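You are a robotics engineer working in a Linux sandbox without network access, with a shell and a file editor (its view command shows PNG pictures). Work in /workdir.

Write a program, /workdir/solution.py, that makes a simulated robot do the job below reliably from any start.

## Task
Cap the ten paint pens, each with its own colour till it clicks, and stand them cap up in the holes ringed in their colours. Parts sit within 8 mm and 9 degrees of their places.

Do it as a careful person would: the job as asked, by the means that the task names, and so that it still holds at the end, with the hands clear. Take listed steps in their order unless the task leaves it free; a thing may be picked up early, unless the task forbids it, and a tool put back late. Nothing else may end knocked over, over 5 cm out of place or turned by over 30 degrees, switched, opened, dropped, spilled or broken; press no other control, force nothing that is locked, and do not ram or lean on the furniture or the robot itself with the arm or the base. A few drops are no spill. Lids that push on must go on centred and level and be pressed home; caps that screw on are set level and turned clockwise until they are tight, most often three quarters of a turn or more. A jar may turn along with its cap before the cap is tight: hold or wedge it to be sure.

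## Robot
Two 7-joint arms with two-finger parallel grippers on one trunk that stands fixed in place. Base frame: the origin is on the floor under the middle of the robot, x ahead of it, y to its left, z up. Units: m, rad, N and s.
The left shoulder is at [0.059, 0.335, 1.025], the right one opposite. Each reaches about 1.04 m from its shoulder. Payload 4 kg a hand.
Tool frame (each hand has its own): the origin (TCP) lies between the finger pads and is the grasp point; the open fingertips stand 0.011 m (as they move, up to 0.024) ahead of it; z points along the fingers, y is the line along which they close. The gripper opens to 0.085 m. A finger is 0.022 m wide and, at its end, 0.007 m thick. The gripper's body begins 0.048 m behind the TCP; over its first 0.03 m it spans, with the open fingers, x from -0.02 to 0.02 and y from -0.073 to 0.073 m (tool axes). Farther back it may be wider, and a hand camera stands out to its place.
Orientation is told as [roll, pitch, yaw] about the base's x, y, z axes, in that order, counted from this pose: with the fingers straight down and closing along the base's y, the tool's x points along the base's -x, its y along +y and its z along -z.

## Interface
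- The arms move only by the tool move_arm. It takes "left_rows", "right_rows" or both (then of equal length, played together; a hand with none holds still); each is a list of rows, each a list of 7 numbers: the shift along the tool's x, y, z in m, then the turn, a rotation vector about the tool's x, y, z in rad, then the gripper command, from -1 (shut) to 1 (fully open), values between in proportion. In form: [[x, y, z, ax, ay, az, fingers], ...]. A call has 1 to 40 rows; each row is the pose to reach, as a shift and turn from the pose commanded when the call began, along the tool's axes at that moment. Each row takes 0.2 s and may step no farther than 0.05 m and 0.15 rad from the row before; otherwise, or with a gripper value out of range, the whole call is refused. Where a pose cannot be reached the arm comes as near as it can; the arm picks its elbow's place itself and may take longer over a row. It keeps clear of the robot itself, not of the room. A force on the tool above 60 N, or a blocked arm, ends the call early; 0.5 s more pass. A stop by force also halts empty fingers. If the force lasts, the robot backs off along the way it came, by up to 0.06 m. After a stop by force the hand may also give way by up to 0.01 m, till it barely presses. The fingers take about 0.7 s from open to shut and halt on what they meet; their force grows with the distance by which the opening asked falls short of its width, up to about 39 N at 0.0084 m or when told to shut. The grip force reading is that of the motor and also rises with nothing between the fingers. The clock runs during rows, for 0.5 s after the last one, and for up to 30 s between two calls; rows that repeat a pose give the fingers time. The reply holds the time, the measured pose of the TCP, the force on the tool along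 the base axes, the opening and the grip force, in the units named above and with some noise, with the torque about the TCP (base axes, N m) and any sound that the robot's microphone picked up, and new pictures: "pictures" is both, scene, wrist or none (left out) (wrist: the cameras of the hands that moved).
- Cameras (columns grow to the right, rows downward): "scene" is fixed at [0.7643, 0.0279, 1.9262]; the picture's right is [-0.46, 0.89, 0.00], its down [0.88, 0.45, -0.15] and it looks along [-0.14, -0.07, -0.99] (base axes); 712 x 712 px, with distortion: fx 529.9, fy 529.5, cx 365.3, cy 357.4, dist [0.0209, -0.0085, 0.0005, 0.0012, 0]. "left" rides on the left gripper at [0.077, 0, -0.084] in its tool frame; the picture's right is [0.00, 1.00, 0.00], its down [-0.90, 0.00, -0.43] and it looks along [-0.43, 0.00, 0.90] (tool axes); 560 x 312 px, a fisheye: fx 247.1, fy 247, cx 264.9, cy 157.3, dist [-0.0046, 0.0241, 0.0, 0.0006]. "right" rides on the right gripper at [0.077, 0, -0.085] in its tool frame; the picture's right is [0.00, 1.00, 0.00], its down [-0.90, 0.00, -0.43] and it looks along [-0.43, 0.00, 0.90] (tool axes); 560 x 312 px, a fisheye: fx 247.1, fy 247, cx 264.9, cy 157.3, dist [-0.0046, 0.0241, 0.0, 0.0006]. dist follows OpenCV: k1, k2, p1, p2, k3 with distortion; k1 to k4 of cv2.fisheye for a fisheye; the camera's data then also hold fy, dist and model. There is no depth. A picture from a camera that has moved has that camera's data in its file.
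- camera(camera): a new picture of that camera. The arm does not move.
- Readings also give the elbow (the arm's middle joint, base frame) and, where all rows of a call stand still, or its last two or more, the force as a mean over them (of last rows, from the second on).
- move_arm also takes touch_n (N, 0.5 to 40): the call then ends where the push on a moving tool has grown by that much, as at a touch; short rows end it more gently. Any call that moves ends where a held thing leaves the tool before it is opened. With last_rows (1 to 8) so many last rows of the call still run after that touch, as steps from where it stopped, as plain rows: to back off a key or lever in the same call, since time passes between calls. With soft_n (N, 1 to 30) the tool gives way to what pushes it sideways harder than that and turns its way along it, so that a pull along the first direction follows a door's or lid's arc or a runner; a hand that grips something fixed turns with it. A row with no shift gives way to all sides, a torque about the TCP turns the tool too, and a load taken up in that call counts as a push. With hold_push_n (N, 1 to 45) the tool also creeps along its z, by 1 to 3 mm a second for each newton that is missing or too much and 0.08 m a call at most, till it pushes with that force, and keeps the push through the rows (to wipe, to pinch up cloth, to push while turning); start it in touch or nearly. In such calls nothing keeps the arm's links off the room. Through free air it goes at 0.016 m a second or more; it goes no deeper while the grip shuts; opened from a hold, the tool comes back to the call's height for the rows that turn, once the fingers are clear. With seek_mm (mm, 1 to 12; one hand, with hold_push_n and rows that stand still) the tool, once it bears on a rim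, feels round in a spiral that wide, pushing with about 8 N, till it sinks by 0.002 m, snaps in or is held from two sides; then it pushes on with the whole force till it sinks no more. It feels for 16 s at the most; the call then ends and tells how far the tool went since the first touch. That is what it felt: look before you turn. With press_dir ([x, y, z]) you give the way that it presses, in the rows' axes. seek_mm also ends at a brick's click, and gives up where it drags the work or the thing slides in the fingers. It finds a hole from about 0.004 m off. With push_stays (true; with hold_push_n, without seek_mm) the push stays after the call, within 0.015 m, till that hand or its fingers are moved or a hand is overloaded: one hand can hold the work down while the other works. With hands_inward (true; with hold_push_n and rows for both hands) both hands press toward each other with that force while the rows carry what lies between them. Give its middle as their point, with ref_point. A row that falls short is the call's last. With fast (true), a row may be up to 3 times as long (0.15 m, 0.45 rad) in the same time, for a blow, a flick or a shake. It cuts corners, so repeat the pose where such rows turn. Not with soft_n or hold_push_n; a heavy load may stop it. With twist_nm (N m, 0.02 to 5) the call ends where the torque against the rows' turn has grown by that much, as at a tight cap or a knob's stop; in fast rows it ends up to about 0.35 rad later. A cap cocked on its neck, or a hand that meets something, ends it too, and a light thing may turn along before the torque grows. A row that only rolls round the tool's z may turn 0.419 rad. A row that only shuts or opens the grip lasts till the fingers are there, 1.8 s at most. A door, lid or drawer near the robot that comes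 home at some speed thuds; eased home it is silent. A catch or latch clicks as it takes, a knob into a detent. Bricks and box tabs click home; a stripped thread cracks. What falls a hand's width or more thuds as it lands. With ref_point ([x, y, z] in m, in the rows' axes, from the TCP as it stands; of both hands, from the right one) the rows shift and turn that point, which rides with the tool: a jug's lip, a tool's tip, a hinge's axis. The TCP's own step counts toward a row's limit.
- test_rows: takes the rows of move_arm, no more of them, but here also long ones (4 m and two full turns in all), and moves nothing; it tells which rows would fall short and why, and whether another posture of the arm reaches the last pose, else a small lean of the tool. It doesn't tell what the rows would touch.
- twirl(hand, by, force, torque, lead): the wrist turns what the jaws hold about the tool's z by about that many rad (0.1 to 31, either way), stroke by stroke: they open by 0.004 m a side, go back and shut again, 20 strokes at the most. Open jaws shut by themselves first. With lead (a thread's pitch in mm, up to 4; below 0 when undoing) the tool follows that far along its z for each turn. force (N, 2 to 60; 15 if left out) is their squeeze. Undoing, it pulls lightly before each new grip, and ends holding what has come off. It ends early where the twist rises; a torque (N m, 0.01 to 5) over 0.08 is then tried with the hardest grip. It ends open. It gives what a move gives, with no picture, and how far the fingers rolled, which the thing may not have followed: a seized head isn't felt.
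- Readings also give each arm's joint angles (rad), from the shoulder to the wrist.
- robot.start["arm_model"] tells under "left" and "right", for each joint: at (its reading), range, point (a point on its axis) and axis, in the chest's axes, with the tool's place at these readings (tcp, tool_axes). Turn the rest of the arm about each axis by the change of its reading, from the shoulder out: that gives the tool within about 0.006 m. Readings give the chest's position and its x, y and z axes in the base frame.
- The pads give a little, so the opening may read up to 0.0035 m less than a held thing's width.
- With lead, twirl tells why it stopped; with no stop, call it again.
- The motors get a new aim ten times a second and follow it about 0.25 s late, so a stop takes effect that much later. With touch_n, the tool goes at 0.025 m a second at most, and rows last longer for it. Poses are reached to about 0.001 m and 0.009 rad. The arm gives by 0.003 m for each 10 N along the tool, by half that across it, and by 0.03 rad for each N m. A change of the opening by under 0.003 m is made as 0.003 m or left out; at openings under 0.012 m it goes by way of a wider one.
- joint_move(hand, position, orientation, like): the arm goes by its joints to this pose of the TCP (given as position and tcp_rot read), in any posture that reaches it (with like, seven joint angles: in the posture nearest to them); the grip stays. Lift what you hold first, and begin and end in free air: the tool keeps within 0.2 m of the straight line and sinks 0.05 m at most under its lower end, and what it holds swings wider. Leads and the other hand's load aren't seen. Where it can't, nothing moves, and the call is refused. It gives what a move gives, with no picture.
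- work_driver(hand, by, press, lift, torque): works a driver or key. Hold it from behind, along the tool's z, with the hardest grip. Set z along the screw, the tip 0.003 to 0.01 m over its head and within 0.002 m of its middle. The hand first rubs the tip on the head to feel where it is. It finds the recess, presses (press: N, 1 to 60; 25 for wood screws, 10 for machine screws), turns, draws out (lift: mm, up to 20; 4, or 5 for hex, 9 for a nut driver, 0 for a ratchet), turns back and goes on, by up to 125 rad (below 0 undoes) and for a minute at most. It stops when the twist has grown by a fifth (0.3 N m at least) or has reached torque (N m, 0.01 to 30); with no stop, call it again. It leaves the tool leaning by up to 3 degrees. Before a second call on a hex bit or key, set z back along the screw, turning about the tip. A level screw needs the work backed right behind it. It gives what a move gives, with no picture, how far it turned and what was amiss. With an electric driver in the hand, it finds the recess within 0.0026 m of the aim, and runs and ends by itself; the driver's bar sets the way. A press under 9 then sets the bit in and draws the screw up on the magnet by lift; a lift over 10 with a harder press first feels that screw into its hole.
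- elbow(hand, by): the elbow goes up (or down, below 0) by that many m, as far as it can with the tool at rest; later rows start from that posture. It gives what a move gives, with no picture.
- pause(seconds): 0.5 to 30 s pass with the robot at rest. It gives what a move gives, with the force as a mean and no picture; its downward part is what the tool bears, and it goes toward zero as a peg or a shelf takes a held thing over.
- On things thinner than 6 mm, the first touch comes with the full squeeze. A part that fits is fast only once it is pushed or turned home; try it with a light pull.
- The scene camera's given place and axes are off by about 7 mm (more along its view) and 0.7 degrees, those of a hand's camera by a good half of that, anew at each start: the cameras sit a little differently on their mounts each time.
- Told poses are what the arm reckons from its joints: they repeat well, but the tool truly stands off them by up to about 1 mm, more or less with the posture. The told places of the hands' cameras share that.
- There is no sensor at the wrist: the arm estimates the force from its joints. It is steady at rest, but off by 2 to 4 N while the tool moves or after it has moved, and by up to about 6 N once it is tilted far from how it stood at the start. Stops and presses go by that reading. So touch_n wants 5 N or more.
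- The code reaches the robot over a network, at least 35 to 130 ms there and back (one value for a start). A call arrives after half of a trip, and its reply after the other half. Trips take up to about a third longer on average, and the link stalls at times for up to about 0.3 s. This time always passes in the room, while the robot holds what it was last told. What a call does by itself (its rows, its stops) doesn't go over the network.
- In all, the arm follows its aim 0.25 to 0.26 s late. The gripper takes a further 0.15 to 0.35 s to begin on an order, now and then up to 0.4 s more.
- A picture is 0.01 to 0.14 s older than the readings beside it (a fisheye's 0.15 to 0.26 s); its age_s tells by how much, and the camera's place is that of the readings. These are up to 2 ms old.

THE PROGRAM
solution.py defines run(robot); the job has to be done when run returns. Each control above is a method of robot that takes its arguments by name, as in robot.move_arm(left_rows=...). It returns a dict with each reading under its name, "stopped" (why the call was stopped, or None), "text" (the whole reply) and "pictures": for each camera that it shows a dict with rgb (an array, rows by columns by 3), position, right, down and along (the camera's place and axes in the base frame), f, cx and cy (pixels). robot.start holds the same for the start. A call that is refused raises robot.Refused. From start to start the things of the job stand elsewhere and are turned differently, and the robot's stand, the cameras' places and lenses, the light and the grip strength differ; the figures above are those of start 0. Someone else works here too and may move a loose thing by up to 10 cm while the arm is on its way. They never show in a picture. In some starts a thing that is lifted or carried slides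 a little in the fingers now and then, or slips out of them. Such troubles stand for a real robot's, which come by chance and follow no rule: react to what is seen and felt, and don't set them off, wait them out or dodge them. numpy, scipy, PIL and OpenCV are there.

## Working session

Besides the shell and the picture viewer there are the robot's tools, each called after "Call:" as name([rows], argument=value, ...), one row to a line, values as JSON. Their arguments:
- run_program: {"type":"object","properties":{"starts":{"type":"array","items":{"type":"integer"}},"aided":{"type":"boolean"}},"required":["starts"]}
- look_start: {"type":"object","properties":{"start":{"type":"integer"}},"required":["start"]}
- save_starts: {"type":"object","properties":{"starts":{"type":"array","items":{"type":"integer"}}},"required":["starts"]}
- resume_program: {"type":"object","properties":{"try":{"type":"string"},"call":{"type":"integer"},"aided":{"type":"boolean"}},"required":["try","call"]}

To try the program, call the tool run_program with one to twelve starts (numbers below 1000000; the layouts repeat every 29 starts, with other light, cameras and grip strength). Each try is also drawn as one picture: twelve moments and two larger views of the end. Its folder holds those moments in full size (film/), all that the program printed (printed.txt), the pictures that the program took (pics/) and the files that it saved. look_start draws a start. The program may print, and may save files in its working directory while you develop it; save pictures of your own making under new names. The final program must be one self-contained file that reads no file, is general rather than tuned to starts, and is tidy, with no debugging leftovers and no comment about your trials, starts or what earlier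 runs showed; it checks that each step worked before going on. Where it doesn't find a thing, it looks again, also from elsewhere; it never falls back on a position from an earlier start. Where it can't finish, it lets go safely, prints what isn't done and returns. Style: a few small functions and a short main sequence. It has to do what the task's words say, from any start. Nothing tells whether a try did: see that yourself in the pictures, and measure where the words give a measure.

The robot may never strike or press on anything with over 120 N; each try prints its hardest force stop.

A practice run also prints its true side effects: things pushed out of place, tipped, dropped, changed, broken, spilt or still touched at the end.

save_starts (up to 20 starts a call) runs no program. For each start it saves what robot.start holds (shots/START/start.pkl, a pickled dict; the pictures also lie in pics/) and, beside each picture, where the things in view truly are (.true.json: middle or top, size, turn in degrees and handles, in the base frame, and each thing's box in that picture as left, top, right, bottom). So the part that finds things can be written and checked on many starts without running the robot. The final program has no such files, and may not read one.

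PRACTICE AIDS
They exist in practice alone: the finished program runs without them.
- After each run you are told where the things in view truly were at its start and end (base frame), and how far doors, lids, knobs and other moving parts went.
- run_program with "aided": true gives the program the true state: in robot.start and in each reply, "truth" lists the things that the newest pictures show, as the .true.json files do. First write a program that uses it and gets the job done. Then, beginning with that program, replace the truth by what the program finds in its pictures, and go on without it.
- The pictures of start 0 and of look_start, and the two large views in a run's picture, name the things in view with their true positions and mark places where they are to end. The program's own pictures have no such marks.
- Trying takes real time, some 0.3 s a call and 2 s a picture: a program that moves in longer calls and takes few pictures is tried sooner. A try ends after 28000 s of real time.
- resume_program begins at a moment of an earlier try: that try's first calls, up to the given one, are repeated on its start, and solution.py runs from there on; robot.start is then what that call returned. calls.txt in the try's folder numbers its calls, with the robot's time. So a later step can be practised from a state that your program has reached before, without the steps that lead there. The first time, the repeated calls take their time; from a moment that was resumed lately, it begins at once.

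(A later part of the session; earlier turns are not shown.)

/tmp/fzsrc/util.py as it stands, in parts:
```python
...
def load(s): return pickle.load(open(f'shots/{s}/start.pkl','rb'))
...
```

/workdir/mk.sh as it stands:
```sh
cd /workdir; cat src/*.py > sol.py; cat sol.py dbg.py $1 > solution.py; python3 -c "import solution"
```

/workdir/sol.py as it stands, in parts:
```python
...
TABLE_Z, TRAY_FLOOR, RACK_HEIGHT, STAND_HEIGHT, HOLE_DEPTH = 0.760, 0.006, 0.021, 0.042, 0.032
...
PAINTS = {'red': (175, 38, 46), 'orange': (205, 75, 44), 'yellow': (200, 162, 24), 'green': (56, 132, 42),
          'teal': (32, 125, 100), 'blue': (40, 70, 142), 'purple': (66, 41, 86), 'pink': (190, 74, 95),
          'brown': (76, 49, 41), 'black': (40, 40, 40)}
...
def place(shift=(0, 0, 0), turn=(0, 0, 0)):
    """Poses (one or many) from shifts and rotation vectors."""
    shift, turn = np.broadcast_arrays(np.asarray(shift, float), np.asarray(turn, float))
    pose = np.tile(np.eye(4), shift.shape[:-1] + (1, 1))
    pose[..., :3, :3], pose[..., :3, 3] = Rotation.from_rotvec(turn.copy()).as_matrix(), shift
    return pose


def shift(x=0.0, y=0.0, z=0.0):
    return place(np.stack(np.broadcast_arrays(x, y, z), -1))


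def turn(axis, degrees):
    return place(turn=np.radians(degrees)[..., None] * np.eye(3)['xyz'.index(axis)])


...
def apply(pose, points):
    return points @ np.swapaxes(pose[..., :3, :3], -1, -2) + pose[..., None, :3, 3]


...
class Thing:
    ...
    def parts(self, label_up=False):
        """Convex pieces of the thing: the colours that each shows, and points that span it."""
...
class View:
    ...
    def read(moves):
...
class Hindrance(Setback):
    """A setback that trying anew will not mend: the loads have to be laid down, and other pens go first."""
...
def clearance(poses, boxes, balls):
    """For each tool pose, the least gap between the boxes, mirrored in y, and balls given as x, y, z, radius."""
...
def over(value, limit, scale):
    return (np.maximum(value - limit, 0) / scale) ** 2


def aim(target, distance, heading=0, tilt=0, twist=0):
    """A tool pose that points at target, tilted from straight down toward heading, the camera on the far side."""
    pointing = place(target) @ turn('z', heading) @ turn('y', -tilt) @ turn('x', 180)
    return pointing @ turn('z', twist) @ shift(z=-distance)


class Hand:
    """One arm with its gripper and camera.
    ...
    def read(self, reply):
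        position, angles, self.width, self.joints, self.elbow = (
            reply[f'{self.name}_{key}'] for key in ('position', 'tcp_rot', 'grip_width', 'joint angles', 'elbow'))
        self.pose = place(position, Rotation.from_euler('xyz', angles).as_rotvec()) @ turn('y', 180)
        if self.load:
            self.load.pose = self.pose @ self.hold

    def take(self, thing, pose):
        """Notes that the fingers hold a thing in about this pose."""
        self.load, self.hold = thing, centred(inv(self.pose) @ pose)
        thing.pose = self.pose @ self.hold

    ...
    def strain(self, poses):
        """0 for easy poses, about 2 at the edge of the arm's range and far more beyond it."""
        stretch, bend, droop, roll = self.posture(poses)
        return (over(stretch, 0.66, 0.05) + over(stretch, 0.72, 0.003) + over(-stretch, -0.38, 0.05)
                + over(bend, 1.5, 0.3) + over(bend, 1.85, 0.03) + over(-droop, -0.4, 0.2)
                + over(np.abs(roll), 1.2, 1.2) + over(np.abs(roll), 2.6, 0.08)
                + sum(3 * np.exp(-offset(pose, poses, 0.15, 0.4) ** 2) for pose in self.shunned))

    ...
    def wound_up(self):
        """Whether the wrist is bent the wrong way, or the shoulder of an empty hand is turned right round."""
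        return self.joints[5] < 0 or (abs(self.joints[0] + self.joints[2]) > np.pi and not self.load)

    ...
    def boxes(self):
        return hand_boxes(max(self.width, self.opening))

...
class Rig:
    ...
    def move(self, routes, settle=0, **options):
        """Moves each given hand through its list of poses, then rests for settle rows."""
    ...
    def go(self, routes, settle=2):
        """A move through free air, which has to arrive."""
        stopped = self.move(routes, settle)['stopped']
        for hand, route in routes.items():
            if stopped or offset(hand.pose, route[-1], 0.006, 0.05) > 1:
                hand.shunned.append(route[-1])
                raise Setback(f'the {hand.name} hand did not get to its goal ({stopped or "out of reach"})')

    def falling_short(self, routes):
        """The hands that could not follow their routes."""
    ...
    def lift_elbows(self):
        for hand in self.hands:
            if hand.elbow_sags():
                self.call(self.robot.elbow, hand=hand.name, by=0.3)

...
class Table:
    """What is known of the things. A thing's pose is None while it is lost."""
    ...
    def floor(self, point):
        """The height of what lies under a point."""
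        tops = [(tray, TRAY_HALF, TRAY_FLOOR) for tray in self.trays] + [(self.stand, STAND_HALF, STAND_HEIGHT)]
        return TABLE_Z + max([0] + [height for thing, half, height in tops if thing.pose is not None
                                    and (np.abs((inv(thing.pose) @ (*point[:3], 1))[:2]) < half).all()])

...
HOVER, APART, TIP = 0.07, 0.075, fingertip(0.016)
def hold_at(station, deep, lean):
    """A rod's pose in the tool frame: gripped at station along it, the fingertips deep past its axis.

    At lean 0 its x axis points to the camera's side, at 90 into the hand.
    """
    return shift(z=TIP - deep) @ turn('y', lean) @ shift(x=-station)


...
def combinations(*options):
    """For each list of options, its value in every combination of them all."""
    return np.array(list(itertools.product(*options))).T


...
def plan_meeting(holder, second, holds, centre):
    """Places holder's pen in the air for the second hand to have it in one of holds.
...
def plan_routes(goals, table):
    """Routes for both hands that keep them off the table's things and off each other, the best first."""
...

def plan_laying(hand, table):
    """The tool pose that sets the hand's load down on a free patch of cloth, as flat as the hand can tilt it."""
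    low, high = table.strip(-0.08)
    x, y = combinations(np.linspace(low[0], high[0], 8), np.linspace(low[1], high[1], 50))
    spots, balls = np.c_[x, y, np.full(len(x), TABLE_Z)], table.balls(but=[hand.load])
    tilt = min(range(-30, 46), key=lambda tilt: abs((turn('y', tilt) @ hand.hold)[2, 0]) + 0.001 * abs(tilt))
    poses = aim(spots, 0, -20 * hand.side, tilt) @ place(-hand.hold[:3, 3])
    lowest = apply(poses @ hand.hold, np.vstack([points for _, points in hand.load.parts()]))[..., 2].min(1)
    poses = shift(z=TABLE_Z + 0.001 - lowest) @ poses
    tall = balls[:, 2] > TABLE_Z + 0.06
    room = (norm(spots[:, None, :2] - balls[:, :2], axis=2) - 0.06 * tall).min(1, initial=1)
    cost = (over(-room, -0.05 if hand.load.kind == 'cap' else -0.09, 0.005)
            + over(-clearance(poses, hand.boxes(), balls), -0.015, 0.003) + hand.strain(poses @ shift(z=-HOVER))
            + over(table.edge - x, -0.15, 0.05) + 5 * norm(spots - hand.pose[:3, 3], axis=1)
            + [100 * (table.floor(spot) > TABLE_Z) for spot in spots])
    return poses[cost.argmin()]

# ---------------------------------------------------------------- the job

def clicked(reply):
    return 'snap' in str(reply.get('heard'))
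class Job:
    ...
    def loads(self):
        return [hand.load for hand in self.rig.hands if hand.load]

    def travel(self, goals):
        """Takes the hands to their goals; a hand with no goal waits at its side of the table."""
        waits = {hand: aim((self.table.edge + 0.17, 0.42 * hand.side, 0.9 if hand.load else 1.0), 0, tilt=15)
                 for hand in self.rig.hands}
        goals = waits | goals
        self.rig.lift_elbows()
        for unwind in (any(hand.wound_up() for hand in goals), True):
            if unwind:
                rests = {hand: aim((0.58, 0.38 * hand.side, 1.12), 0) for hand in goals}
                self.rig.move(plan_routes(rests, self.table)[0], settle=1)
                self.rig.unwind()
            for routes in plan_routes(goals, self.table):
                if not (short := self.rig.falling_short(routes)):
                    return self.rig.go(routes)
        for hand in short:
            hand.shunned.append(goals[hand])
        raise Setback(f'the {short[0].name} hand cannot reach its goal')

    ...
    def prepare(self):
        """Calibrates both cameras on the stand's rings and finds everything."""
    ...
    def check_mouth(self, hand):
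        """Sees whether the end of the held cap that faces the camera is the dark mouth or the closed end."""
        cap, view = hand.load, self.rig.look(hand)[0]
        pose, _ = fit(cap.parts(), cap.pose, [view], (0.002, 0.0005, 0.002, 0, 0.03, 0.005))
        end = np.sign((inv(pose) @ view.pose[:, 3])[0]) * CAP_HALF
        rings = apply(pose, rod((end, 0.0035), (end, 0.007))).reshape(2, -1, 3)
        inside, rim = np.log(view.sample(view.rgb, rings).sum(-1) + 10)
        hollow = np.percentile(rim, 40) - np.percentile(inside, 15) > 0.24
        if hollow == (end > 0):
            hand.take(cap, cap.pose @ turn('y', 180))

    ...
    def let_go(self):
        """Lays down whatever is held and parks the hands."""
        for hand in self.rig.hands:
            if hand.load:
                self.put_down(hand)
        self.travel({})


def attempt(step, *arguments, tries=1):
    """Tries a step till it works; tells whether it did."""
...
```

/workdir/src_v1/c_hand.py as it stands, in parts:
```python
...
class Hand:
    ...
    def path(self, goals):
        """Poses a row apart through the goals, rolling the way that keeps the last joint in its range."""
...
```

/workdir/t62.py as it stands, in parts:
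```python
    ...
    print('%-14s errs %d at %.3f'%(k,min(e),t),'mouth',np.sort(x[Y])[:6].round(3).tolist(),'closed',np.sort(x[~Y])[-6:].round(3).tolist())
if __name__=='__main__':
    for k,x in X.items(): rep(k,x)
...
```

```bash
cd /workdir && cp sol.py solution.py && grep -n -A48 "FINISH_PEN purple" runs/031_start141/log.txt | grep -v "travel\|recheck" | cut -c1-210 | head -75; cat > lay.py <<'E'
import sys,pickle,numpy as np
sys.path.insert(0,'/workdir')
import sol as S
np.set_printoptions(suppress=True,precision=3,linewidth=200)
St=pickle.load(open('runs/031_start141/states.pkl','rb'))
k=[k for k in St if pickle.loads(St[k])[0]=='purple'][0]
c,edge,stood,things,hands=pickle.loads(St[k]); print(edge,stood)
T=S.Table(edge); T.stood=stood; T.stand.pose=things[0][2]; T.trays[0].pose=things[1][2]; T.trays[1].pose=things[2][2]; T.caps={}
for kind,col,pose in things[3:]: (T.caps if kind=='cap' else T.pens)[col]=S.Thing(kind,col,pose)
H=[]
for d in hands:
    h=S.Hand.__new__(S.Hand); h.__dict__.update(d); H.append(h)
L,R=H
for pen in ((.76,.42),(.7,.47),(.663,-.033)):
 for lean in (-78,102):
  T.pens['purple'].pose=S.shift(*pen,.768)@S.turn('z',-20)
  h=R; h.width=.0165; h.opening=0; h.pose=S.aim((.58,-.38,1.12),0)
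  h.load=T.caps['purple']; h.hold=S.hold_at(-.008*np.sign(-lean),.008,lean); h.load.pose=h.pose@h.hold
  p=S.plan_laying(h,T); print(lean,p[:3,3],p[:3,2],h.strain(p))
E
OMP_NUM_THREADS=1 python3 lay.py
```

```text
308:  836  408.2 c237 p74 FINISH_PEN purple
309-  836  408.2 c237 p74 GRASP left pen 
311-  841  413.5 c239 p74    mv 16    l* p[700.6 170.5 865.1] w36.4 F[ 0.4  0.4 -0.9] q[ 0.5  0.9 -0.2  1.2 -0.2] r* p[ 751.7 -420.6  999.7] w25.6 F[ 1.3 -3.2 -1.3] q[ 0.3  0.8 -0.3  1.3  0.3]
313-  843  413.5 c240 p75   grip left purple pen cost 0.5 [ 9.7 15.8 -4.4] tilt 4 open 20.5
314-  845  415.5 c241 p75    mv 5    l* p[710.5 189.2 817.2] w20.5 F[ 0.3  2.2 -0.1] q[ 0.4  1.  -0.3  1.1 -0. ]
315-  846  415.5 c242 p76   UNMOVED True purple pen [723.2 189.  781.    0.    0. ] match 0.61 moved 0.1 err [ 0.2 -0.   0. ]
316-  849  417.1 c243 p76    mv 1 {'touch_n': 8}   l* p[711.5 188.7 796.1] w20.5 F[0.7 1.3 0.1] q[ 0.4  1.  -0.3  1.1 -0. ] r p[ 751.8 -420.5  999.6] w25.6 F[ 0.  -3.3 -0.2] q[ 0.3  0.8 -0.3  1.3  0.3]
317-  850  418.3 c244 p76    mv 1    l* p[711.6 188.7 796.2] w14.8 F[0.6 1.4 0.5] q[ 0.4  1.  -0.3  1.1 -0. ]
318-  853  419.7 c245 p76    mv 4    l* p[707.1 188.8 876.1] w14.8 F[ 2.1  0.  -1.7] q[ 0.4  0.9 -0.3  1.2 -0.1]
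319-  853  419.7 c245 p76 GRASP right cap 
321-  858  422.6 c247 p76    mv 10    l* p[753.5 419.9 899.9] w14.8 F[ 1.1 -0.6 -0.6] q[ 0.3  1.  -0.4  1.   0.3] r* p[ 760.8 -484.6  877.6] w36.4 F[ 1.5 -1.8  0.1] q[ 0.3  0.9 -0.3  1.1  0.4]
323-  860  422.6 c248 p77   grip right purple cap cost 0.1 [-1.9 23.7 76. ] tilt 14 open 24.2
324-  862  424.3 c249 p77    mv 4    r* p[ 771.3 -482.7  830.1] w24.5 F[ 1.6 -2.3 -0.7] q[ 0.3  0.9 -0.3  1.   0.4]
325-  864  424.3 c250 p78   UNMOVED True purple cap [ 780.7 -483.5  786.    63.2   90. ] match 0.55 moved 2.0 err None
326-  866  425.9 c251 p78    mv 1 {'touch_n': 8}   l p[753.4 419.9 899.6] w14.8 F[ 1.4  1.4 -1.3] q[ 0.3  1.  -0.4  1.   0.3] r* p[ 777.1 -483.5  809.7] w24.5 F[-0.1 -2.2  0.8] q[ 0.3  0.9 -0.3  1.   0.4]
327-  868  427.1 c252 p78    mv 1    r* p[ 777.1 -483.7  809.6] w16.6 F[-0.1 -2.2  0.9] q[ 0.3  0.9 -0.3  1.   0.4]
328-  870  428.5 c253 p78    mv 4    r* p[ 761.9 -483.9  888.1] w16.6 F[ 1.2 -1.6  0.1] q[ 0.3  0.9 -0.3  1.1  0.4]
329-  872  428.5 c254 p79   mouth [-2.3 23.8 75.8]
330-  872  428.5 c254 p79 PRESS_CAP left right
332-  882  432.5 c256 p79    mv 16    l* p[ 722.9   34.5 1017. ] w14.8 F[-0.5  1.2 -2.1] q[-0.2  0.7 -0.4  1.3  1.2] r* p[ 658.4 -119.8  994.1] w16.6 F[ 3.6 -2.6 -0.1] q[-0.3  1.3 -1.   1.2  0.6]
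333-  886  432.5 c258 p81   hold left pen [10.4 16.  -4.4] -> [10.2 14.1 -7. ] match 0.51 true (array([10.1, 16.6,  0. ]), 60, 63)
334-  886  432.5 c258 p81   hold right cap [-2.3 23.8 75.8] -> [-1.  23.  71.2] match 0.88 true None
335-  886  432.5 c258 p81   meet cost 1.5 roll 90 [-14.7  72.9  75.8] pen [ 725.8   18.4 1011.2  -80.    27.5]
336-  893  435.8 c259 p81    mv 8    r* p[ 737.4  -85.4 1065.4] w16.6 F[ 4.5 -1.9 -0.9] q[-0.2  1.  -1.   1.2  0.3]
337-  901  439.0 c260 p81    mv 2 {'touch_n': 9} stopped in row 2 (right hand): the force on the tool changed by as much as was asked; the commanded pose now lies on the row's line, as far along as the tool got
338-  907  441.2 c261 p81    mv 8    r* p[ 730.6  -42.1 1042.2] w16.6 F[ 5.9 -3.4 -2.9] q[-0.2  1.1 -1.   1.1  0.4]
339-  911  442.6 c262 p81    mv 1 {'touch_n': 9} stopped in row 1 (right hand): the force on the tool changed by as much as was asked; the commanded pose now lies on the row's line, as far along as the tool got
340-  919  445.2 c263 p81    mv 10    r* p[ 731.8  -36.2 1037.7] w16.6 F[ 4.6 -1.7 -1.1] q[-0.3  1.1 -1.   1.1  0.4]
341-  923  446.6 c264 p81    mv 1 {'touch_n': 9} stopped in row 1 (right hand): the force on the tool changed by as much as was asked; the commanded pose now lies on the row's line, as far along as the tool got
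342-  930  449.6 c265 p81    mv 12    r* p[ 731.7  -31.7 1034.6] w16.6 F[ 6.2 -4.8 -2.6] q[-0.3  1.1 -1.   1.1  0.4]
343-  930  449.6 c265 p81   pushed -0.01666254217523012 end -17.2
344-  933  450.5 c266 p81    mv 2    r* p[ 737.6  -96.6 1071.5] w16.6 F[ 3.6 -1.  -1.7] q[-0.3  1.  -1.   1.2  0.3]
345-  933  450.5 c266 p81 SETBACK the purple cap did not click; it stopped -17 mm short
346:  933  450.5 c266 p81 FINISH_PEN purple
347-  933  450.5 c266 p81 PRESS_CAP left right
349-  946  455.4 c268 p81    mv 21    l* p[ 739.4   32.9 1020.8] w15.1 F[ 1.3  2.5 -1.4] q[-0.4  1.2 -0.4  0.7  2.1] r* p[ 780.1  -89.9 1086.5] w16.6 F[ 2.1 -1.5  0. ] q[ 0.1  0.9 -1.1  1.2 -2. ]
350-  951  455.4 c270 p83   hold left pen [10.2 14.1 -7. ] -> [10.3 14.2 -6.5] match 0.51 true (array([10.8, 16.3,  0.1]), 73, 75)
351-  951  455.4 c270 p83   hold right cap [-1.  23.  71.2] -> [-1.8 23.  76. ] match 0.59 true None
352-  951  455.4 c270 p83   meet cost 2.5 roll 300 [-17.4  71.   71.2] pen [ 739.5   16.6 1014.4 -120.3   15.4]
353-  959  458.9 c271 p83    mv 9    r* p[ 683.5  -80.9 1050.1] w16.6 F[ 2.  -2.1 -1.2] q[-0.   1.5 -1.3  1.  -1.6]
354-  966  462.0 c272 p83    mv 2 {'touch_n': 9} stopped in row 2 (right hand): the force on the tool changed by as much as was asked; the commanded pose now lies on the row's line, as far along as the tool got
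355-  971  464.1 c273 p83    mv 8   snap r* p[ 709.   -38.1 1035.2] w16.6 F[ 2.9 -2.  -0.2] q[-0.   1.4 -1.3  0.9 -1.6]
356-  971  464.1 c273 p83   pushed None end -7.6
357-  973  465.3 c274 p83    mv 1    r* p[ 709.2  -38.  1035.3] w32.0 F[ 2.9 -2.2 -1.1] q[-0.   1.4 -1.3  0.9 -1.6]
358-  975  466.5 c275 p83    mv 3    r* p[ 682.6  -94.5 1069.1] w32.0 F[ 3.2 -1.1 -1.2] q[-0.   1.5 -1.3  1.  -1.6]
359-  976  466.5 c275 p83 HAND_OVER left 
361-  980  469.0 c277 p83    mv 7    l* p[ 738.1   32.2 1030. ] w14.8 F[ 0.2  1.4 -1.5] q[-0.2  1.2 -0.2  0.6  1.9] r* p[ 738.5 -128.6 1026.8] w43.9 F[ 2.9 -1.8 -0.5] q[ 0.   1.1 -1.1  1.2 -1.8]
362-  985  469.0 c279 p85   hold left capped pen [10.3 14.2 -6.5] -> [10.7 15.6 -5.4] match 0.59 true (array([10.4, 16.4,  0.7]), 88, 89)
363-  985  469.0 c279 p85   meet cost 1.4 roll 300 [-32.7  61.7  55. ] pen [ 739.9   16.8 1019.1 -120.7    0.8]
364-  989  471.5 c280 p85    mv 5    r* p[ 697.3  -75.9 1050.3] w43.9 F[ 2.5 -2.8 -1. ] q[ 0.   1.3 -1.1  1.1 -1.8]
365-  990  472.5 c281 p85    mv 2    r* p[ 706.8  -43.9 1027.6] w43.9 F[ 3.2 -2.1  0.2] q[ 0.   1.3 -1.1  1.  -1.8]
366-  993  473.9 c282 p85    mv 1    r* p[ 706.7  -43.6 1028. ] w15.8 F[ 2.4 -1.7 -0.3] q[ 0.   1.3 -1.1  1.  -1.8]
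367-  995  475.0 c283 p85    mv 1    l* p[ 738.3   32.4 1029.9] w32.4 F[ 1.4  1.6 -1.7] q[-0.2  1.2 -0.2  0.6  1.9]
368-  997  476.2 c284 p85    mv 3    l* p[ 703.3   61.4 1083.1] w32.4 F[ 0.3  1.1 -1.6] q[-0.2  1.3 -0.2  0.7  1.9]
369-  997  476.2 c284 p85 STAND_PEN right
371-  998  476.2 c285 p85   ROUTE 5 crowding 0.0
372- 1014  482.7 c286 p85    mv 29    l* p[724.2  10.2 961.8] w32.4 F[ 0.4  2.3 -1.6] q[-0.4  1.3 -0.8  0.7  1.7] r* p[ 774.9 -151.9 1047.8] w15.8 F[ 1.4 -2.1  0. ] q[ 0.2  1.1  0.   0.8 -0.3]
373- 1018  482.7 c288 p87   hold right capped pen [-32.7  61.6  55.1] -> [-32.4  62.3  55.4] match 0.65 true (array([-33.1,  62. ,  -0.9]), 1, 0)
375- 1023  485.8 c289 p87    mv 6    r* p[ 774.2 -152.4  946.9] w15.8 F[ 1.9 -3.   0.2] q[ 0.2  1.3  0.   0.6 -0.3]
376- 1030  488.8 c290 p87    mv 2 {'touch_n': 7} stopped in row 2 (right hand): the force on the tool changed by as much as was asked; the commanded pose now lies on the row's line, as far along as the tool got
377- 1032  490.0 c291 p87    mv 1    r* p[ 775.3 -151.2  903.3] w25.9 F[ 2.5 -2.2  0.4] q[ 0.2  1.3  0.   0.5 -0.3]
378- 1034  491.1 c292 p87    mv 3    r* p[ 740.5 -152.3  952.3] w25.9 F[ 1.7 -2.5 -0.1] q[ 0.3  1.4  0.   0.5 -0.3]
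379- 1036  491.1 c294 p89   stood match 0.82 [ 0.1 -0.9 -0.6]
380- 1037  491.1 c294 p89 FINISH_PEN teal
381- 1037  491.1 c294 p89 GRASP right pen 
383- 1043  496.6 c296 p89    mv 17    l* p[ 753.3  419.8 1000.4] w32.4 F[ 1.9 -0.2 -0.9] q[ 0.4  0.8 -0.3  1.3  0.3] r* p[ 720.8 -358.2  863.9] w36.0 F[ 0.4 -1.3 -0.1] q[0.2 0.9 0.  1.2 0.1]
385- 1045  496.6 c297 p90   grip right teal pen cost 0.0 [12.  15.8 -3.4] tilt 4 open 21.3
386- 1047  498.6 c298 p90    mv 5    r* p[ 721.5 -375.7  818.4] w21.2 F[ 0.7 -2.4  0.2] q[ 0.1  1.  -0.1  1.1  0.2]
387- 1048  498.6 c299 p91   UNMOVED True teal pen [ 736.3 -375.   781.     4.4    0. ] match 0.58 moved 0.3 err [-0.7 -0.  -0. ]
388- 1050  500.4 c300 p91    mv 1 {'touch_n': 8}   l p[ 753.3  419.8 1000.5] w32.4 F[ 1.3  0.9 -0.1] q[ 0.4  0.8 -0.3  1.3  0.3] r* p[ 723.1 -375.6  795.5] w21.2 F[ 1.4 -3.2  0.7] q[ 0.1  1.  -0.1  1.1  0.2]
389- 1052  501.8 c301 p91    mv 1    r* p[ 723.2 -375.5  795.9] w15.1 F[ 0.3 -3.1  0.3] q[ 0.1  1.  -0.1  1.1  0.2]
390- 1054  503.1 c302 p91    mv 4    r* p[ 719.9 -373.8  876. ] w15.1 F[ 1.1 -2.2 -0.1] q[ 0.1  0.9 -0.1  1.2  0.2]
391- 1054  503.1 c302 p91 GRASP left cap 
393- 1059  506.2 c304 p91    mv 12    l* p[728.4 295.5 862. ] w36.4 F[ 1.7  1.6 -1. ] q[ 0.5  0.9 -0.5  1.3 -0.7] r* p[ 753.2 -420.3  900. ] w14.8 F[-0.5 -3.  -0.5] q[ 0.1  1.  -0.1  1.   0.2]
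0.5830000000000002 ['pink', 'orange', 'blue', 'green']
-78 [0.665 0.38  0.795] [ 0.664  0.242 -0.707] 138.29900349579475
102 [0.665 0.38  0.795] [ 0.664  0.242 -0.707] 138.29900349579475
-78 [0.665 0.38  0.795] [ 0.664  0.242 -0.707] 138.29900349579475
102 [0.665 0.38  0.795] [ 0.664  0.242 -0.707] 138.29900349579475
-78 [0.665 0.38  0.795] [ 0.664  0.242 -0.707] 138.29900349579475
102 [0.665 0.38  0.795] [ 0.664  0.242 -0.707] 138.29900349579475
```

```bash
cd /workdir && cat edit.py && cat > ch11.py <<'E'
from edit import *
s=open('src/e_plan.py').read()
i=s.index('def plan_laying')
s=s[:i]+'''def plan_laying(hand, table):
    """The tool pose that sets the hand's load down on a free patch of cloth, as flat as the hand can tilt it."""
    x, y, heading = combinations(table.edge + np.linspace(0.08, 0.21, 6), np.linspace(-0.12, 0.58, 36) * hand.side,
                                 range(-80, 71, 30))
    spots, balls = np.c_[x, y, np.full(len(x), TABLE_Z)], table.balls(but=[hand.load])
    tilt = min(range(-30, 46), key=lambda tilt: abs((turn('y', tilt) @ hand.hold)[2, 0]) + 0.001 * abs(tilt))
    poses = aim(spots, 0, heading * hand.side, tilt) @ place(-hand.hold[:3, 3])
    points = np.vstack([points for _, points in hand.load.parts()])
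    poses = shift(z=TABLE_Z + 0.001 - apply(poses @ hand.hold, points)[..., 2].min(1)) @ poses
    gaps = clearance(poses @ hand.hold, np.array([[points.min(0), points.max(0)]]), balls)
    tall = balls[balls[:, 2] > TABLE_Z + 0.06, :2]
    cost = (over(-gaps, -0.045, 0.01) + over(-gaps, -0.015, 0.002)
            + over(-norm(spots[:, None, :2] - tall, axis=2).min(1, initial=1), -0.12, 0.01)
            + over(-clearance(poses, hand.boxes(), balls), -0.015, 0.003) + hand.strain(poses @ shift(z=-HOVER))
            + hand.strain(poses) + over(table.edge - x, -0.15, 0.05) + 5 * norm(spots - hand.pose[:3, 3], axis=1)
            + ((heading + 20) / 60) ** 2 + [100 * (table.floor(spot) > TABLE_Z) for spot in spots])
    return poses[cost.argmin()]


'''
open('src/e_plan.py','w').write(s)
s=open('src/f_job.py').read()
a='''        goals = waits | goals
        self.rig.lift_elbows()
        for unwind in (any(hand.wound_up() for hand in goals), True):
            if unwind:
                rests = {hand: aim((0.58, 0.38 * hand.side, 1.12), 0) for hand in goals}
                self.rig.move(plan_routes(rests, self.table)[0], settle=1)
                self.rig.unwind()
            for routes in plan_routes(goals, self.table):
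                if not (short := self.rig.falling_short(routes)):
                    return self.rig.go(routes)
        for hand in short:
'''
b='''        self.rig.lift_elbows()
        for unwind in (any(hand.wound_up() for hand in waits), True):
            if unwind:
                rests = {hand: aim((0.58, 0.38 * hand.side, 1.12), 0) for hand in waits}
                self.rig.move(plan_routes(rests, self.table)[0], settle=1)
                self.rig.unwind()
            for routes in plan_routes(waits | goals, self.table):
                if not (short := self.rig.falling_short(routes)):
                    return self.rig.go(routes)
        for hand in goals.keys() & short or goals:
'''
assert a in s; s=s.replace(a,b)
a='''        hollow = np.percentile(rim, 40) - np.percentile(inside, 15) > 0.24
'''
b='''        stood = abs(hand.hold[2, 0]) > 0.7  # then it most likely sat on a peg, and the fingers shade its top
        hollow = np.percentile(rim, 40) - np.percentile(inside, 15) > (0.55 if stood else 0.24)
'''
assert a in s; s=s.replace(a,b)
open('src/f_job.py','w').write(s)
E
python3 ch11.py && cat src/*.py > sol.py && cat > lay2.py <<'E'
import sys,pickle,glob,time,numpy as np
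sys.path.insert(0,'/workdir')
import sol as S, final_v9 as O
np.set_printoptions(suppress=True,precision=3,linewidth=200)
def state(b):
    c,edge,stood,things,hands=pickle.loads(b)
    T=S.Table(edge); T.stood=stood; T.stand.pose=things[0][2]; T.trays[0].pose=things[1][2]; T.trays[1].pose=things[2][2]; T.caps={}
    for kind,col,pose in things[3:]: (T.caps if kind=='cap' else T.pens)[col]=S.Thing(kind,col,pose)
    H=[]
    for d in hands:
        h=S.Hand.__new__(S.Hand); h.__dict__.update(d); h.load=None; h.shunned=[]; H.append(h)
    return c,T,H
if __name__=='__main__':
  r=np.random.default_rng(int(sys.argv[1])); files=sorted(glob.glob('runs/0*/states.pkl')); print(len(files))
  holds={'side':('cap',S.hold_at(0,.006,0)),'axial':('cap',S.hold_at(-.008,.008,-100)),'ends':('cap',S.shift(z=.017)@S.turn('z',90)),'pen':('pen',S.hold_at(-.012,.009,0)),'capped':('capped pen',S.hold_at(-.03,.009,180))}
  res={}; t0=time.time()
  while time.time()-t0<70:
    f=files[r.integers(len(files))]; St=pickle.load(open(f,'rb'))
    if not St: continue
    c,T,H=state(list(St.values())[r.integers(len(St))]); h=H[r.integers(2)]
    if T.stand.pose is None or c not in T.caps: continue
    for name,(kind,hold) in holds.items():
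        h.load=(T.caps if kind=='cap' else T.pens)[c]; h.load.kind=kind; h.hold=hold; h.width=.037 if name=='ends' else .016; h.opening=0
        h.pose=S.aim((T.edge+.17,.42*h.side,.9),0,tilt=15); balls=T.balls(but=[h.load])
        for v,M in (('old',O),('new',S)):
            p=M.plan_laying(h,T); own=S.replace(h.load,pose=p@hold).balls()
            gap=(np.linalg.norm(own[:,None,:3]-balls[:,:3],axis=2)-own[:,3:]-balls[:,3]).min()
            res.setdefault((name,v),[]).append((max(h.strain(p),h.strain(p@S.shift(z=-.07))),gap*1e3,S.clearance(p[None],h.boxes(),balls)[0]*1e3,p[1,3]*h.side,(p@hold)[0,3]-T.edge))
  for k,v in res.items():
    v=np.array(v); print(k,len(v),'strain p50/p95/max',np.percentile(v[:,0],[50,95,100]).round(1),'>10:',(v[:,0]>10).sum(),'gap min/p5',np.percentile(v[:,1],[0,5]).round(),'hand',v[:,2].min().round(),'y',np.percentile(v[:,3],[0,50,100]).round(2),'x',np.percentile(v[:,4],[0,50]).round(2))
E
export OMP_NUM_THREADS=1; (python3 lay2.py 1 > l1.out &) ; python3 lay.py; python3 - <<'E'
import pickle,numpy as np,sol as S
from lay2 import state
St=pickle.load(open('runs/031_start141/states.pkl','rb'))
c,T,(L,R)=state([b for b in St.values() if pickle.loads(b)[0]=='purple'][0])
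L.load=T.pens[c]; R.load=T.caps[c]; L.hold=S.hold_at(-.012,.009,-4); L.width=.015; R.width=.0166; L.opening=R.opening=0
for flip in (0,180):
    R.hold=S.hold_at(.008,.003,76)@S.turn('y',flip)
    print('flip',flip,'meeting cost',S.plan_meeting(L,R,[R.hold@S.shift(x=-S.CAP_SEAT)],(.73,0,1.02))[0])
E
sleep 60; cat l1.out
```

```text
def sub(f,a,b,n=1):
    f='/workdir/src/'+f if '/' not in f else f
    s=open(f).read(); assert s.count(a)>=1,(f,a); open(f,'w').write(s.replace(a,b) if n==0 else s.replace(a,b,n))
def between(f,start,end,new):
    f='/workdir/src/'+f if '/' not in f else f
    s=open(f).read(); a=s.index(start); b=s.index(end,a+1) if end else len(s); open(f,'w').write(s[:a]+new+s[b:])
0.5830000000000002 ['pink', 'orange', 'blue', 'green']
-78 [ 0.776 -0.586  0.795] [ 0.664  0.242 -0.707] 0.6247750355410863
102 [ 0.776 -0.586  0.795] [ 0.664  0.242 -0.707] 0.6247750355410863
-78 [ 0.776 -0.586  0.795] [ 0.664  0.242 -0.707] 0.6247750355410863
102 [ 0.776 -0.586  0.795] [ 0.664  0.242 -0.707] 0.6247750355410863
-78 [ 0.776 -0.586  0.795] [ 0.664  0.242 -0.707] 0.6247750355410863
102 [ 0.776 -0.586  0.795] [ 0.664  0.242 -0.707] 0.6247750355410863
flip 0 meeting cost 1.0083576695935177
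flip 180 meeting cost 110.61081030123455
```

```bash
cd /workdir && sleep 12; cat l1.out
```

```text
66
('side', 'old') 42 strain p50/p95/max [0.  0.  0.2] >10: 0 gap min/p5 [24. 28.] hand 18.0 y [0.19 0.47 0.54] x [0.1  0.17]
('side', 'new') 42 strain p50/p95/max [0.  0.1 0.5] >10: 0 gap min/p5 [43. 44.] hand 14.0 y [0.42 0.5  0.58] x [0.11 0.16]
('axial', 'old') 42 strain p50/p95/max [  4.9 343.1 877.8] >10: 16 gap min/p5 [ 6. 31.] hand 5.0 y [0.18 0.47 0.54] x [0.08 0.08]
('axial', 'new') 42 strain p50/p95/max [0.  0.1 1. ] >10: 0 gap min/p5 [45. 46.] hand 15.0 y [0.41 0.49 0.57] x [0.11 0.13]
('ends', 'old') 42 strain p50/p95/max [0.  0.  0.2] >10: 0 gap min/p5 [23. 26.] hand 14.0 y [0.19 0.47 0.54] x [0.08 0.17]
('ends', 'new') 42 strain p50/p95/max [0.  0.1 0.1] >10: 0 gap min/p5 [43. 44.] hand 14.0 y [0.42 0.5  0.58] x [0.11 0.16]
('pen', 'old') 42 strain p50/p95/max [0.  0.1 1.1] >10: 0 gap min/p5 [ 8. 16.] hand 17.0 y [-0.07  0.5   0.54] x [0.08 0.15]
('pen', 'new') 42 strain p50/p95/max [0.  0.  0.4] >10: 0 gap min/p5 [44. 47.] hand 19.0 y [0.42 0.5  0.58] x [0.11 0.16]
('capped', 'old') 42 strain p50/p95/max [0.  0.3 1.1] >10: 0 gap min/p5 [10. 29.] hand 8.0 y [0.13 0.5  0.53] x [0.08 0.15]
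('capped', 'new') 42 strain p50/p95/max [0.  0.3 0.6] >10: 0 gap min/p5 [44. 45.] hand 28.0 y [0.41 0.49 0.59] x [0.11 0.16]
```

```bash
cd /workdir && cat > probe8.py <<'E'
def probe(robot):
    job=Job(robot); job.prepare(); T=job.table; job.tolerance=48
    up=[c for c in PAINTS if T.caps[c].pose is not None and abs(T.caps[c].pose[2,0])>.7]
    first=min(up,key=lambda c:T.caps[c].pose[1,3])
    flags={'mouth':1,'press':0,'stand':0}
    cm,pc,sp=job.check_mouth,job.press_cap,job.stand_pen
    def mouth(h):
        cm(h)
        if flags['mouth']: flags['mouth']=0; h.take(h.load,h.load.pose@turn('y',180))
    def press(a,b):
        if flags['press']: flags['press']=0; raise Hindrance('forced')
        pc(a,b)
    def stand(h):
        if flags['stand']: flags['stand']=0; raise Hindrance('forced')
        sp(h)
    job.check_mouth,job.press_cap,job.stand_pen=mouth,press,stand
    def do(c):
        for _ in range(4):
            if attempt(job.finish_pen,c,tries=4): return print(c,'done')
            attempt(job.let_go,tries=3)
    do(first)
    flags.update(press=1,stand=1)
    do(min((c for c in PAINTS if c not in up and T.caps[c].pose is not None and T.caps[c].pose[1,3]*T.pens[first].pose[1,3]!=0 and T.caps[c].pose[1,3]>0),key=job.difficulty))
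    job.let_go()
E
bash mk.sh probe8.py
```

```text
(no output)
```

Call:
run_program(starts=[141,132], aided=true)

```text
start 141: the program ran to its end; ended at 334 s after 216 calls; force stops 0; side effects: none; picture: runs/032_start141/film.png
truly, at the start (base frame, m): pen stand middle [0.726, -0.175, 0.781], turned -179.0 degrees; red paint pen middle [0.723, 0.155, 0.781], turned -90.0 degrees; orange paint pen middle [0.731, -0.308, 0.781], turned -85.0 degrees; yellow paint pen middle [0.723, 0.223, 0.781], turned -90.0 degrees; green paint pen middle [0.723, 0.087, 0.781], turned -90.0 degrees; teal paint pen middle [0.737, -0.375, 0.781], turned -85.0 degrees; blue paint pen middle [0.734, -0.342, 0.781], turned -85.0 degrees; purple paint pen middle [0.723, 0.189, 0.781], turned -90.0 degrees; pink paint pen middle [0.728, -0.274, 0.781], turned -85.0 degrees; brown paint pen middle [0.74, -0.409, 0.781], turned -85.0 degrees; black paint pen middle [0.723, 0.121, 0.781], turned -90.0 degrees; red pen cap middle [0.725, -0.449, 0.774], turned -159.0 degrees; orange pen cap middle [0.813, -0.534, 0.768], turned 91.0 degrees; yellow pen cap middle [0.626, 0.225, 0.768], turned -1.0 degrees; green pen cap middle [0.618, -0.479, 0.768], turned -39.0 degrees; teal pen cap middle [0.738, 0.297, 0.774], turned 144.0 degrees
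truly, at the end (base frame, m): pen stand middle [0.726, -0.175, 0.781], turned -179.0 degrees; red paint pen middle [0.723, 0.155, 0.781], turned -90.0 degrees; orange paint pen middle [0.731, -0.308, 0.781], turned -85.0 degrees; yellow paint pen middle [0.723, 0.223, 0.781], turned -90.0 degrees; green paint pen middle [0.723, 0.087, 0.781], turned -90.0 degrees; teal paint pen middle [0.737, -0.375, 0.781], turned -85.0 degrees; blue paint pen middle [0.734, -0.341, 0.781], turned -85.0 degrees; purple paint pen middle [0.784, -0.152, 0.834], turned -151.0 degrees; pink paint pen middle [0.738, -0.153, 0.834], turned -78.0 degrees; brown paint pen middle [0.74, -0.409, 0.781], turned -85.0 degrees; black paint pen middle [0.723, 0.121, 0.781], turned -90.0 degrees; red pen cap middle [0.725, -0.449, 0.774], turned -159.0 degrees; orange pen cap middle [0.813, -0.534, 0.768], turned 91.0 degrees; yellow pen cap middle [0.626, 0.225, 0.768], turned -1.0 degrees; green pen cap middle [0.618, -0.479, 0.768], turned -39.0 degrees; teal pen cap middle [0.738, 0.297, 0.774], turned 144.0 degrees
Setback: the hands cannot meet at the purple pen with these grips
purple done
Setback: forced
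Setback: forced
pink done

start 132: the program ran to its end; ended at 331 s after 218 calls; force stops 0; side effects: none; picture: runs/032_start132/film.png
truly, at the start (base frame, m): pen stand middle [0.692, -0.047, 0.781], turned -168.0 degrees; red paint pen middle [0.676, 0.232, 0.781], turned -85.0 degrees; orange paint pen middle [0.673, -0.221, 0.781], turned -90.0 degrees; yellow paint pen middle [0.67, 0.299, 0.781], turned -85.0 degrees; green paint pen middle [0.682, 0.164, 0.781], turned -85.0 degrees; teal paint pen middle [0.673, -0.289, 0.781], turned -90.0 degrees; blue paint pen middle [0.673, -0.255, 0.781], turned -90.0 degrees; purple paint pen middle [0.673, 0.265, 0.781], turned -85.0 degrees; pink paint pen middle [0.673, -0.187, 0.781], turned -90.0 degrees; brown paint pen middle [0.673, -0.323, 0.781], turned -90.0 degrees; black paint pen middle [0.679, 0.198, 0.781], turned -85.0 degrees; red pen cap middle [0.566, -0.315, 0.768], turned -2.0 degrees; orange pen cap middle [0.608, -0.412, 0.786], turned 44.0 degrees; yellow pen cap middle [0.793, 0.476, 0.768], turned -97.0 degrees; green pen cap middle [0.776, -0.424, 0.768], turned 176.0 degrees; teal pen cap middle [0.627, 0.331, 0.774], turned -18.0 degrees
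truly, at the end (base frame, m): pen stand middle [0.692, -0.047, 0.781], turned -168.0 degrees; red paint pen middle [0.676, 0.231, 0.781], turned -85.0 degrees; orange paint pen middle [0.731, -0.064, 0.835], turned -139.0 degrees; yellow paint pen middle [0.67, 0.298, 0.781], turned -85.0 degrees; green paint pen middle [0.682, 0.163, 0.781], turned -85.0 degrees; teal paint pen middle [0.673, -0.289, 0.781], turned -90.0 degrees; blue paint pen middle [0.673, -0.255, 0.781], turned -90.0 degrees; purple paint pen middle [0.673, 0.264, 0.781], turned -85.0 degrees; pink paint pen middle [0.673, -0.187, 0.781], turned -90.0 degrees; brown paint pen middle [0.673, -0.323, 0.781], turned -90.0 degrees; black paint pen middle [0.608, -0.043, 0.834], turned -62.0 degrees; red pen cap middle [0.566, -0.315, 0.768], turned -2.0 degrees; orange pen cap middle [0.73, -0.064, 0.885], turned 147.0 degrees; yellow pen cap middle [0.793, 0.476, 0.768], turned -97.0 degrees; green pen cap middle [0.776, -0.424, 0.768], turned 176.0 degrees; teal pen cap middle [0.628, 0.33, 0.774], turned -18.0 degrees
Setback: the hands cannot meet at the orange pen with these grips
orange done
Setback: forced
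Setback: forced
black done
```

```bash
cd /workdir && cat src/*.py > sol.py && cp sol.py solution.py && cp sol.py final_v10.py && rm -rf src_v10 && cp -r src src_v10 && python3 -c "import solution" && md5sum solution.py && diff final_v9.py final_v10.py; awk 'length>120' solution.py | wc -l; for s in 141 132; do grep -h -A7 "PUT_DOWN" runs/032_start$s/log.txt | grep -v "SHORT\|ROUTE" | cut -c1-150 | grep "PUT_DOWN\|touch_n" ; grep -h "recheck\|lose" runs/032_start$s/log.txt | grep -v stand | cut -c1-150; done
```

```text
b1f77d1eb1fafbdab6f95c9743f1e7e7  solution.py
1053,1054c1053,1054
<     low, high = table.strip(-0.08)
<     x, y = combinations(np.linspace(low[0], high[0], 8), np.linspace(low[1], high[1], 50))
---
>     x, y, heading = combinations(table.edge + np.linspace(0.08, 0.21, 6), np.linspace(-0.12, 0.58, 36) * hand.side,
>                                  range(-80, 71, 30))
1057,1062c1057,1063
<     poses = aim(spots, 0, -20 * hand.side, tilt) @ place(-hand.hold[:3, 3])
<     lowest = apply(poses @ hand.hold, np.vstack([points for _, points in hand.load.parts()]))[..., 2].min(1)
<     poses = shift(z=TABLE_Z + 0.001 - lowest) @ poses
<     tall = balls[:, 2] > TABLE_Z + 0.06
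<     room = (norm(spots[:, None, :2] - balls[:, :2], axis=2) - 0.06 * tall).min(1, initial=1)
<     cost = (over(-room, -0.05 if hand.load.kind == 'cap' else -0.09, 0.005)
---
>     poses = aim(spots, 0, heading * hand.side, tilt) @ place(-hand.hold[:3, 3])
>     points = np.vstack([points for _, points in hand.load.parts()])
>     poses = shift(z=TABLE_Z + 0.001 - apply(poses @ hand.hold, points)[..., 2].min(1)) @ poses
>     gaps = clearance(poses @ hand.hold, np.array([[points.min(0), points.max(0)]]), balls)
>     tall = balls[balls[:, 2] > TABLE_Z + 0.06, :2]
>     cost = (over(-gaps, -0.045, 0.01) + over(-gaps, -0.015, 0.002)
>             + over(-norm(spots[:, None, :2] - tall, axis=2).min(1, initial=1), -0.12, 0.01)
1064,1065c1065,1066
<             + over(table.edge - x, -0.15, 0.05) + 5 * norm(spots - hand.pose[:3, 3], axis=1)
<             + [100 * (table.floor(spot) > TABLE_Z) for spot in spots])
---
>             + hand.strain(poses) + over(table.edge - x, -0.15, 0.05) + 5 * norm(spots - hand.pose[:3, 3], axis=1)
>             + ((heading + 20) / 60) ** 2 + [100 * (table.floor(spot) > TABLE_Z) for spot in spots])
1067a1069,1070
> 
> 
1087d1089
<         goals = waits | goals
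1089c1091
<         for unwind in (any(hand.wound_up() for hand in goals), True):
---
>         for unwind in (any(hand.wound_up() for hand in waits), True):
1091c1093
<                 rests = {hand: aim((0.58, 0.38 * hand.side, 1.12), 0) for hand in goals}
---
>                 rests = {hand: aim((0.58, 0.38 * hand.side, 1.12), 0) for hand in waits}
1094c1096
<             for routes in plan_routes(goals, self.table):
---
>             for routes in plan_routes(waits | goals, self.table):
1097c1099
<         for hand in short:
---
>         for hand in goals.keys() & short or goals:
1320c1322,1323
<         hollow = np.percentile(rim, 40) - np.percentile(inside, 15) > 0.24
---
>         stood = abs(hand.hold[2, 0]) > 0.7  # then it most likely sat on a peg, and the fingers shade its top
>         hollow = np.percentile(rim, 40) - np.percentile(inside, 15) > (0.55 if stood else 0.24)
0
  211   93.8 c44 p17 PUT_DOWN left
  226   99.8 c48 p17    mv 1 {'touch_n': 7}   l* p[727.9 445.1 785.7] w14.8 F[-0.9  0.2  5.5] q[ 0.5  1.  -0.5  1.1  0.8] r p[ 752.8 -420.7  899.6] w1
  233  102.5 c50 p17 PUT_DOWN right
  254  110.2 c54 p17    mv 1 {'touch_n': 7}   l p[752.8 419.7 999.8] w26.3 F[ 0.1  2.5 -0.1] q[ 0.6  0.8 -0.5  1.3  0.4] r* p[ 691.5 -566.7  799.6] w1
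  458  201.6 c120 p35 PUT_DOWN left
  478  210.3 c125 p35    mv 1 {'touch_n': 7}   l* p[725.6 436.1 787.3] w16.9 F[1.3 0.9 2.7] q[ 0.2  0.8 -0.2  1.2  0.6] r p[ 753.  -420.2  899.7] w14.
  482  212.7 c127 p35 PUT_DOWN right
  494  218.6 c131 p35    mv 1 {'touch_n': 7}   l p[753.4 419.3 999. ] w29.2 F[ 1.3  2.4 -0.7] q[ 0.3  0.8 -0.3  1.3  0.3] r* p[ 702.7 -578.6  784.7] w
  611  271.2 c170 p44 PUT_DOWN left
  176   78.1 c30 p13   recheck purple pen [722.7 189.2 781.   -0.   -0. ] match 0.69 err [-0.3  0.2 -0. ] moved 1.1
  196   87.7 c38 p15   recheck purple cap [ 781.5 -483.5  786.  -153.6   90. ] match 0.87 err None moved 0.9
  271  119.4 c61 p18   recheck purple pen [740.8 439.9 768.5 -20.   -0. ] match 0.89 err [-0.2 -0.1  1.5] moved 0.7
  293  130.5 c69 p20   recheck purple cap [ 683.1 -578.3  768.5 -101.9   -0. ] match 0.89 err None moved 6.3
  425  186.4 c106 p31   recheck pink pen [ 728.4 -273.8  781.     4.6    0. ] match 0.60 err [ 0.4  0.2 -0. ] moved 0.3
  444  195.6 c114 p33   recheck pink cap [660.3 278.7 774.5  36.6   0. ] match 0.98 err None moved 0.9
  508  227.2 c138 p36   recheck pink pen [ 715.7 -577.5  768.5  -10.    -0. ] match 0.86 err [-0.3 -0.5  0.5] moved 3.4
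  525  236.0 c146 p38   recheck pink cap [716.7 439.6 768.5 160.9  -0. ] match 1.00 err None moved 1.5
  661  298.8 c190 p47   recheck pink capped pen [691.  -61.7 768.5 -10.2  -0. ] match 0.88 err [ 1.  -0.7  0.5] moved 2.2
  205   90.2 c45 p17 PUT_DOWN left
  219   96.6 c49 p17    mv 1 {'touch_n': 7} stopped in row 1 (left hand): the force on the tool changed by as much as was asked; the commanded pose no
  224   98.9 c51 p17 PUT_DOWN right
  239  105.6 c55 p17    mv 1 {'touch_n': 7}   l p[ 702.4  419.9 1000.3] w26.9 F[ 0.2  0.4 -0.4] q[-0.1  1.1  0.   1.1  0.1] r* p[ 704.8 -513.   796.7]
  455  198.3 c123 p35 PUT_DOWN left
  476  206.2 c127 p35    mv 1 {'touch_n': 7}   l* p[689.2 480.6 788.4] w16.0 F[0.1 0.3 3.5] q[ 0.2  1.  -0.2  1.1  0.7] r p[ 702.5 -419.8  900.2] w15.
  481  208.7 c129 p35 PUT_DOWN right
  492  214.9 c133 p35    mv 1 {'touch_n': 7} stopped in row 1 (right hand): the force on the tool changed by as much as was asked; the commanded pose 
  612  270.6 c172 p44 PUT_DOWN left
  162   70.3 c30 p13   recheck orange pen [ 674.9 -221.4  781.    -0.4   -0. ] match 0.54 err [ 1.9 -0.4  0. ] moved 2.2
  192   84.3 c39 p15   recheck orange cap [ 608.  -412.5  786.   104.2   90. ] match 0.95 err [-0.  -0.5 -0. ] moved 0.7
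  256  114.5 c62 p18   recheck orange pen [739.3 560.7 768.5 -20.2   0. ] match 0.71 err [-0.7 -0.3  0.5] moved 2.9
  276  124.1 c70 p20   recheck orange cap [ 710.5 -498.7  768.5   49.6   -0. ] match 0.97 err [-0.5  0.3  0.5] moved 5.3
  414  180.4 c109 p31   recheck black pen [678.6 196.7 781.    4.6   0. ] match 0.57 err [-0.4 -1.3  0. ] moved 0.7
  439  192.0 c117 p33   recheck black cap [773.9 434.9 768.5  78.   -0. ] match 0.87 err None moved 1.3
  505  222.8 c140 p36   recheck black pen [ 688.6 -521.1  768.5   20.6    0. ] match 0.68 err [-0.4 -2.1  0.5] moved 1.6
  523  231.9 c148 p38   recheck black cap [689.5 477.4 768.5 162.   -0. ] match 0.90 err None moved 3.0
  661  296.4 c192 p47   recheck black capped pen [ 692.2 -519.2  768.5   20.    -0. ] match 0.62 err [ 0.2 -1.2  0.5] moved 2.1
```

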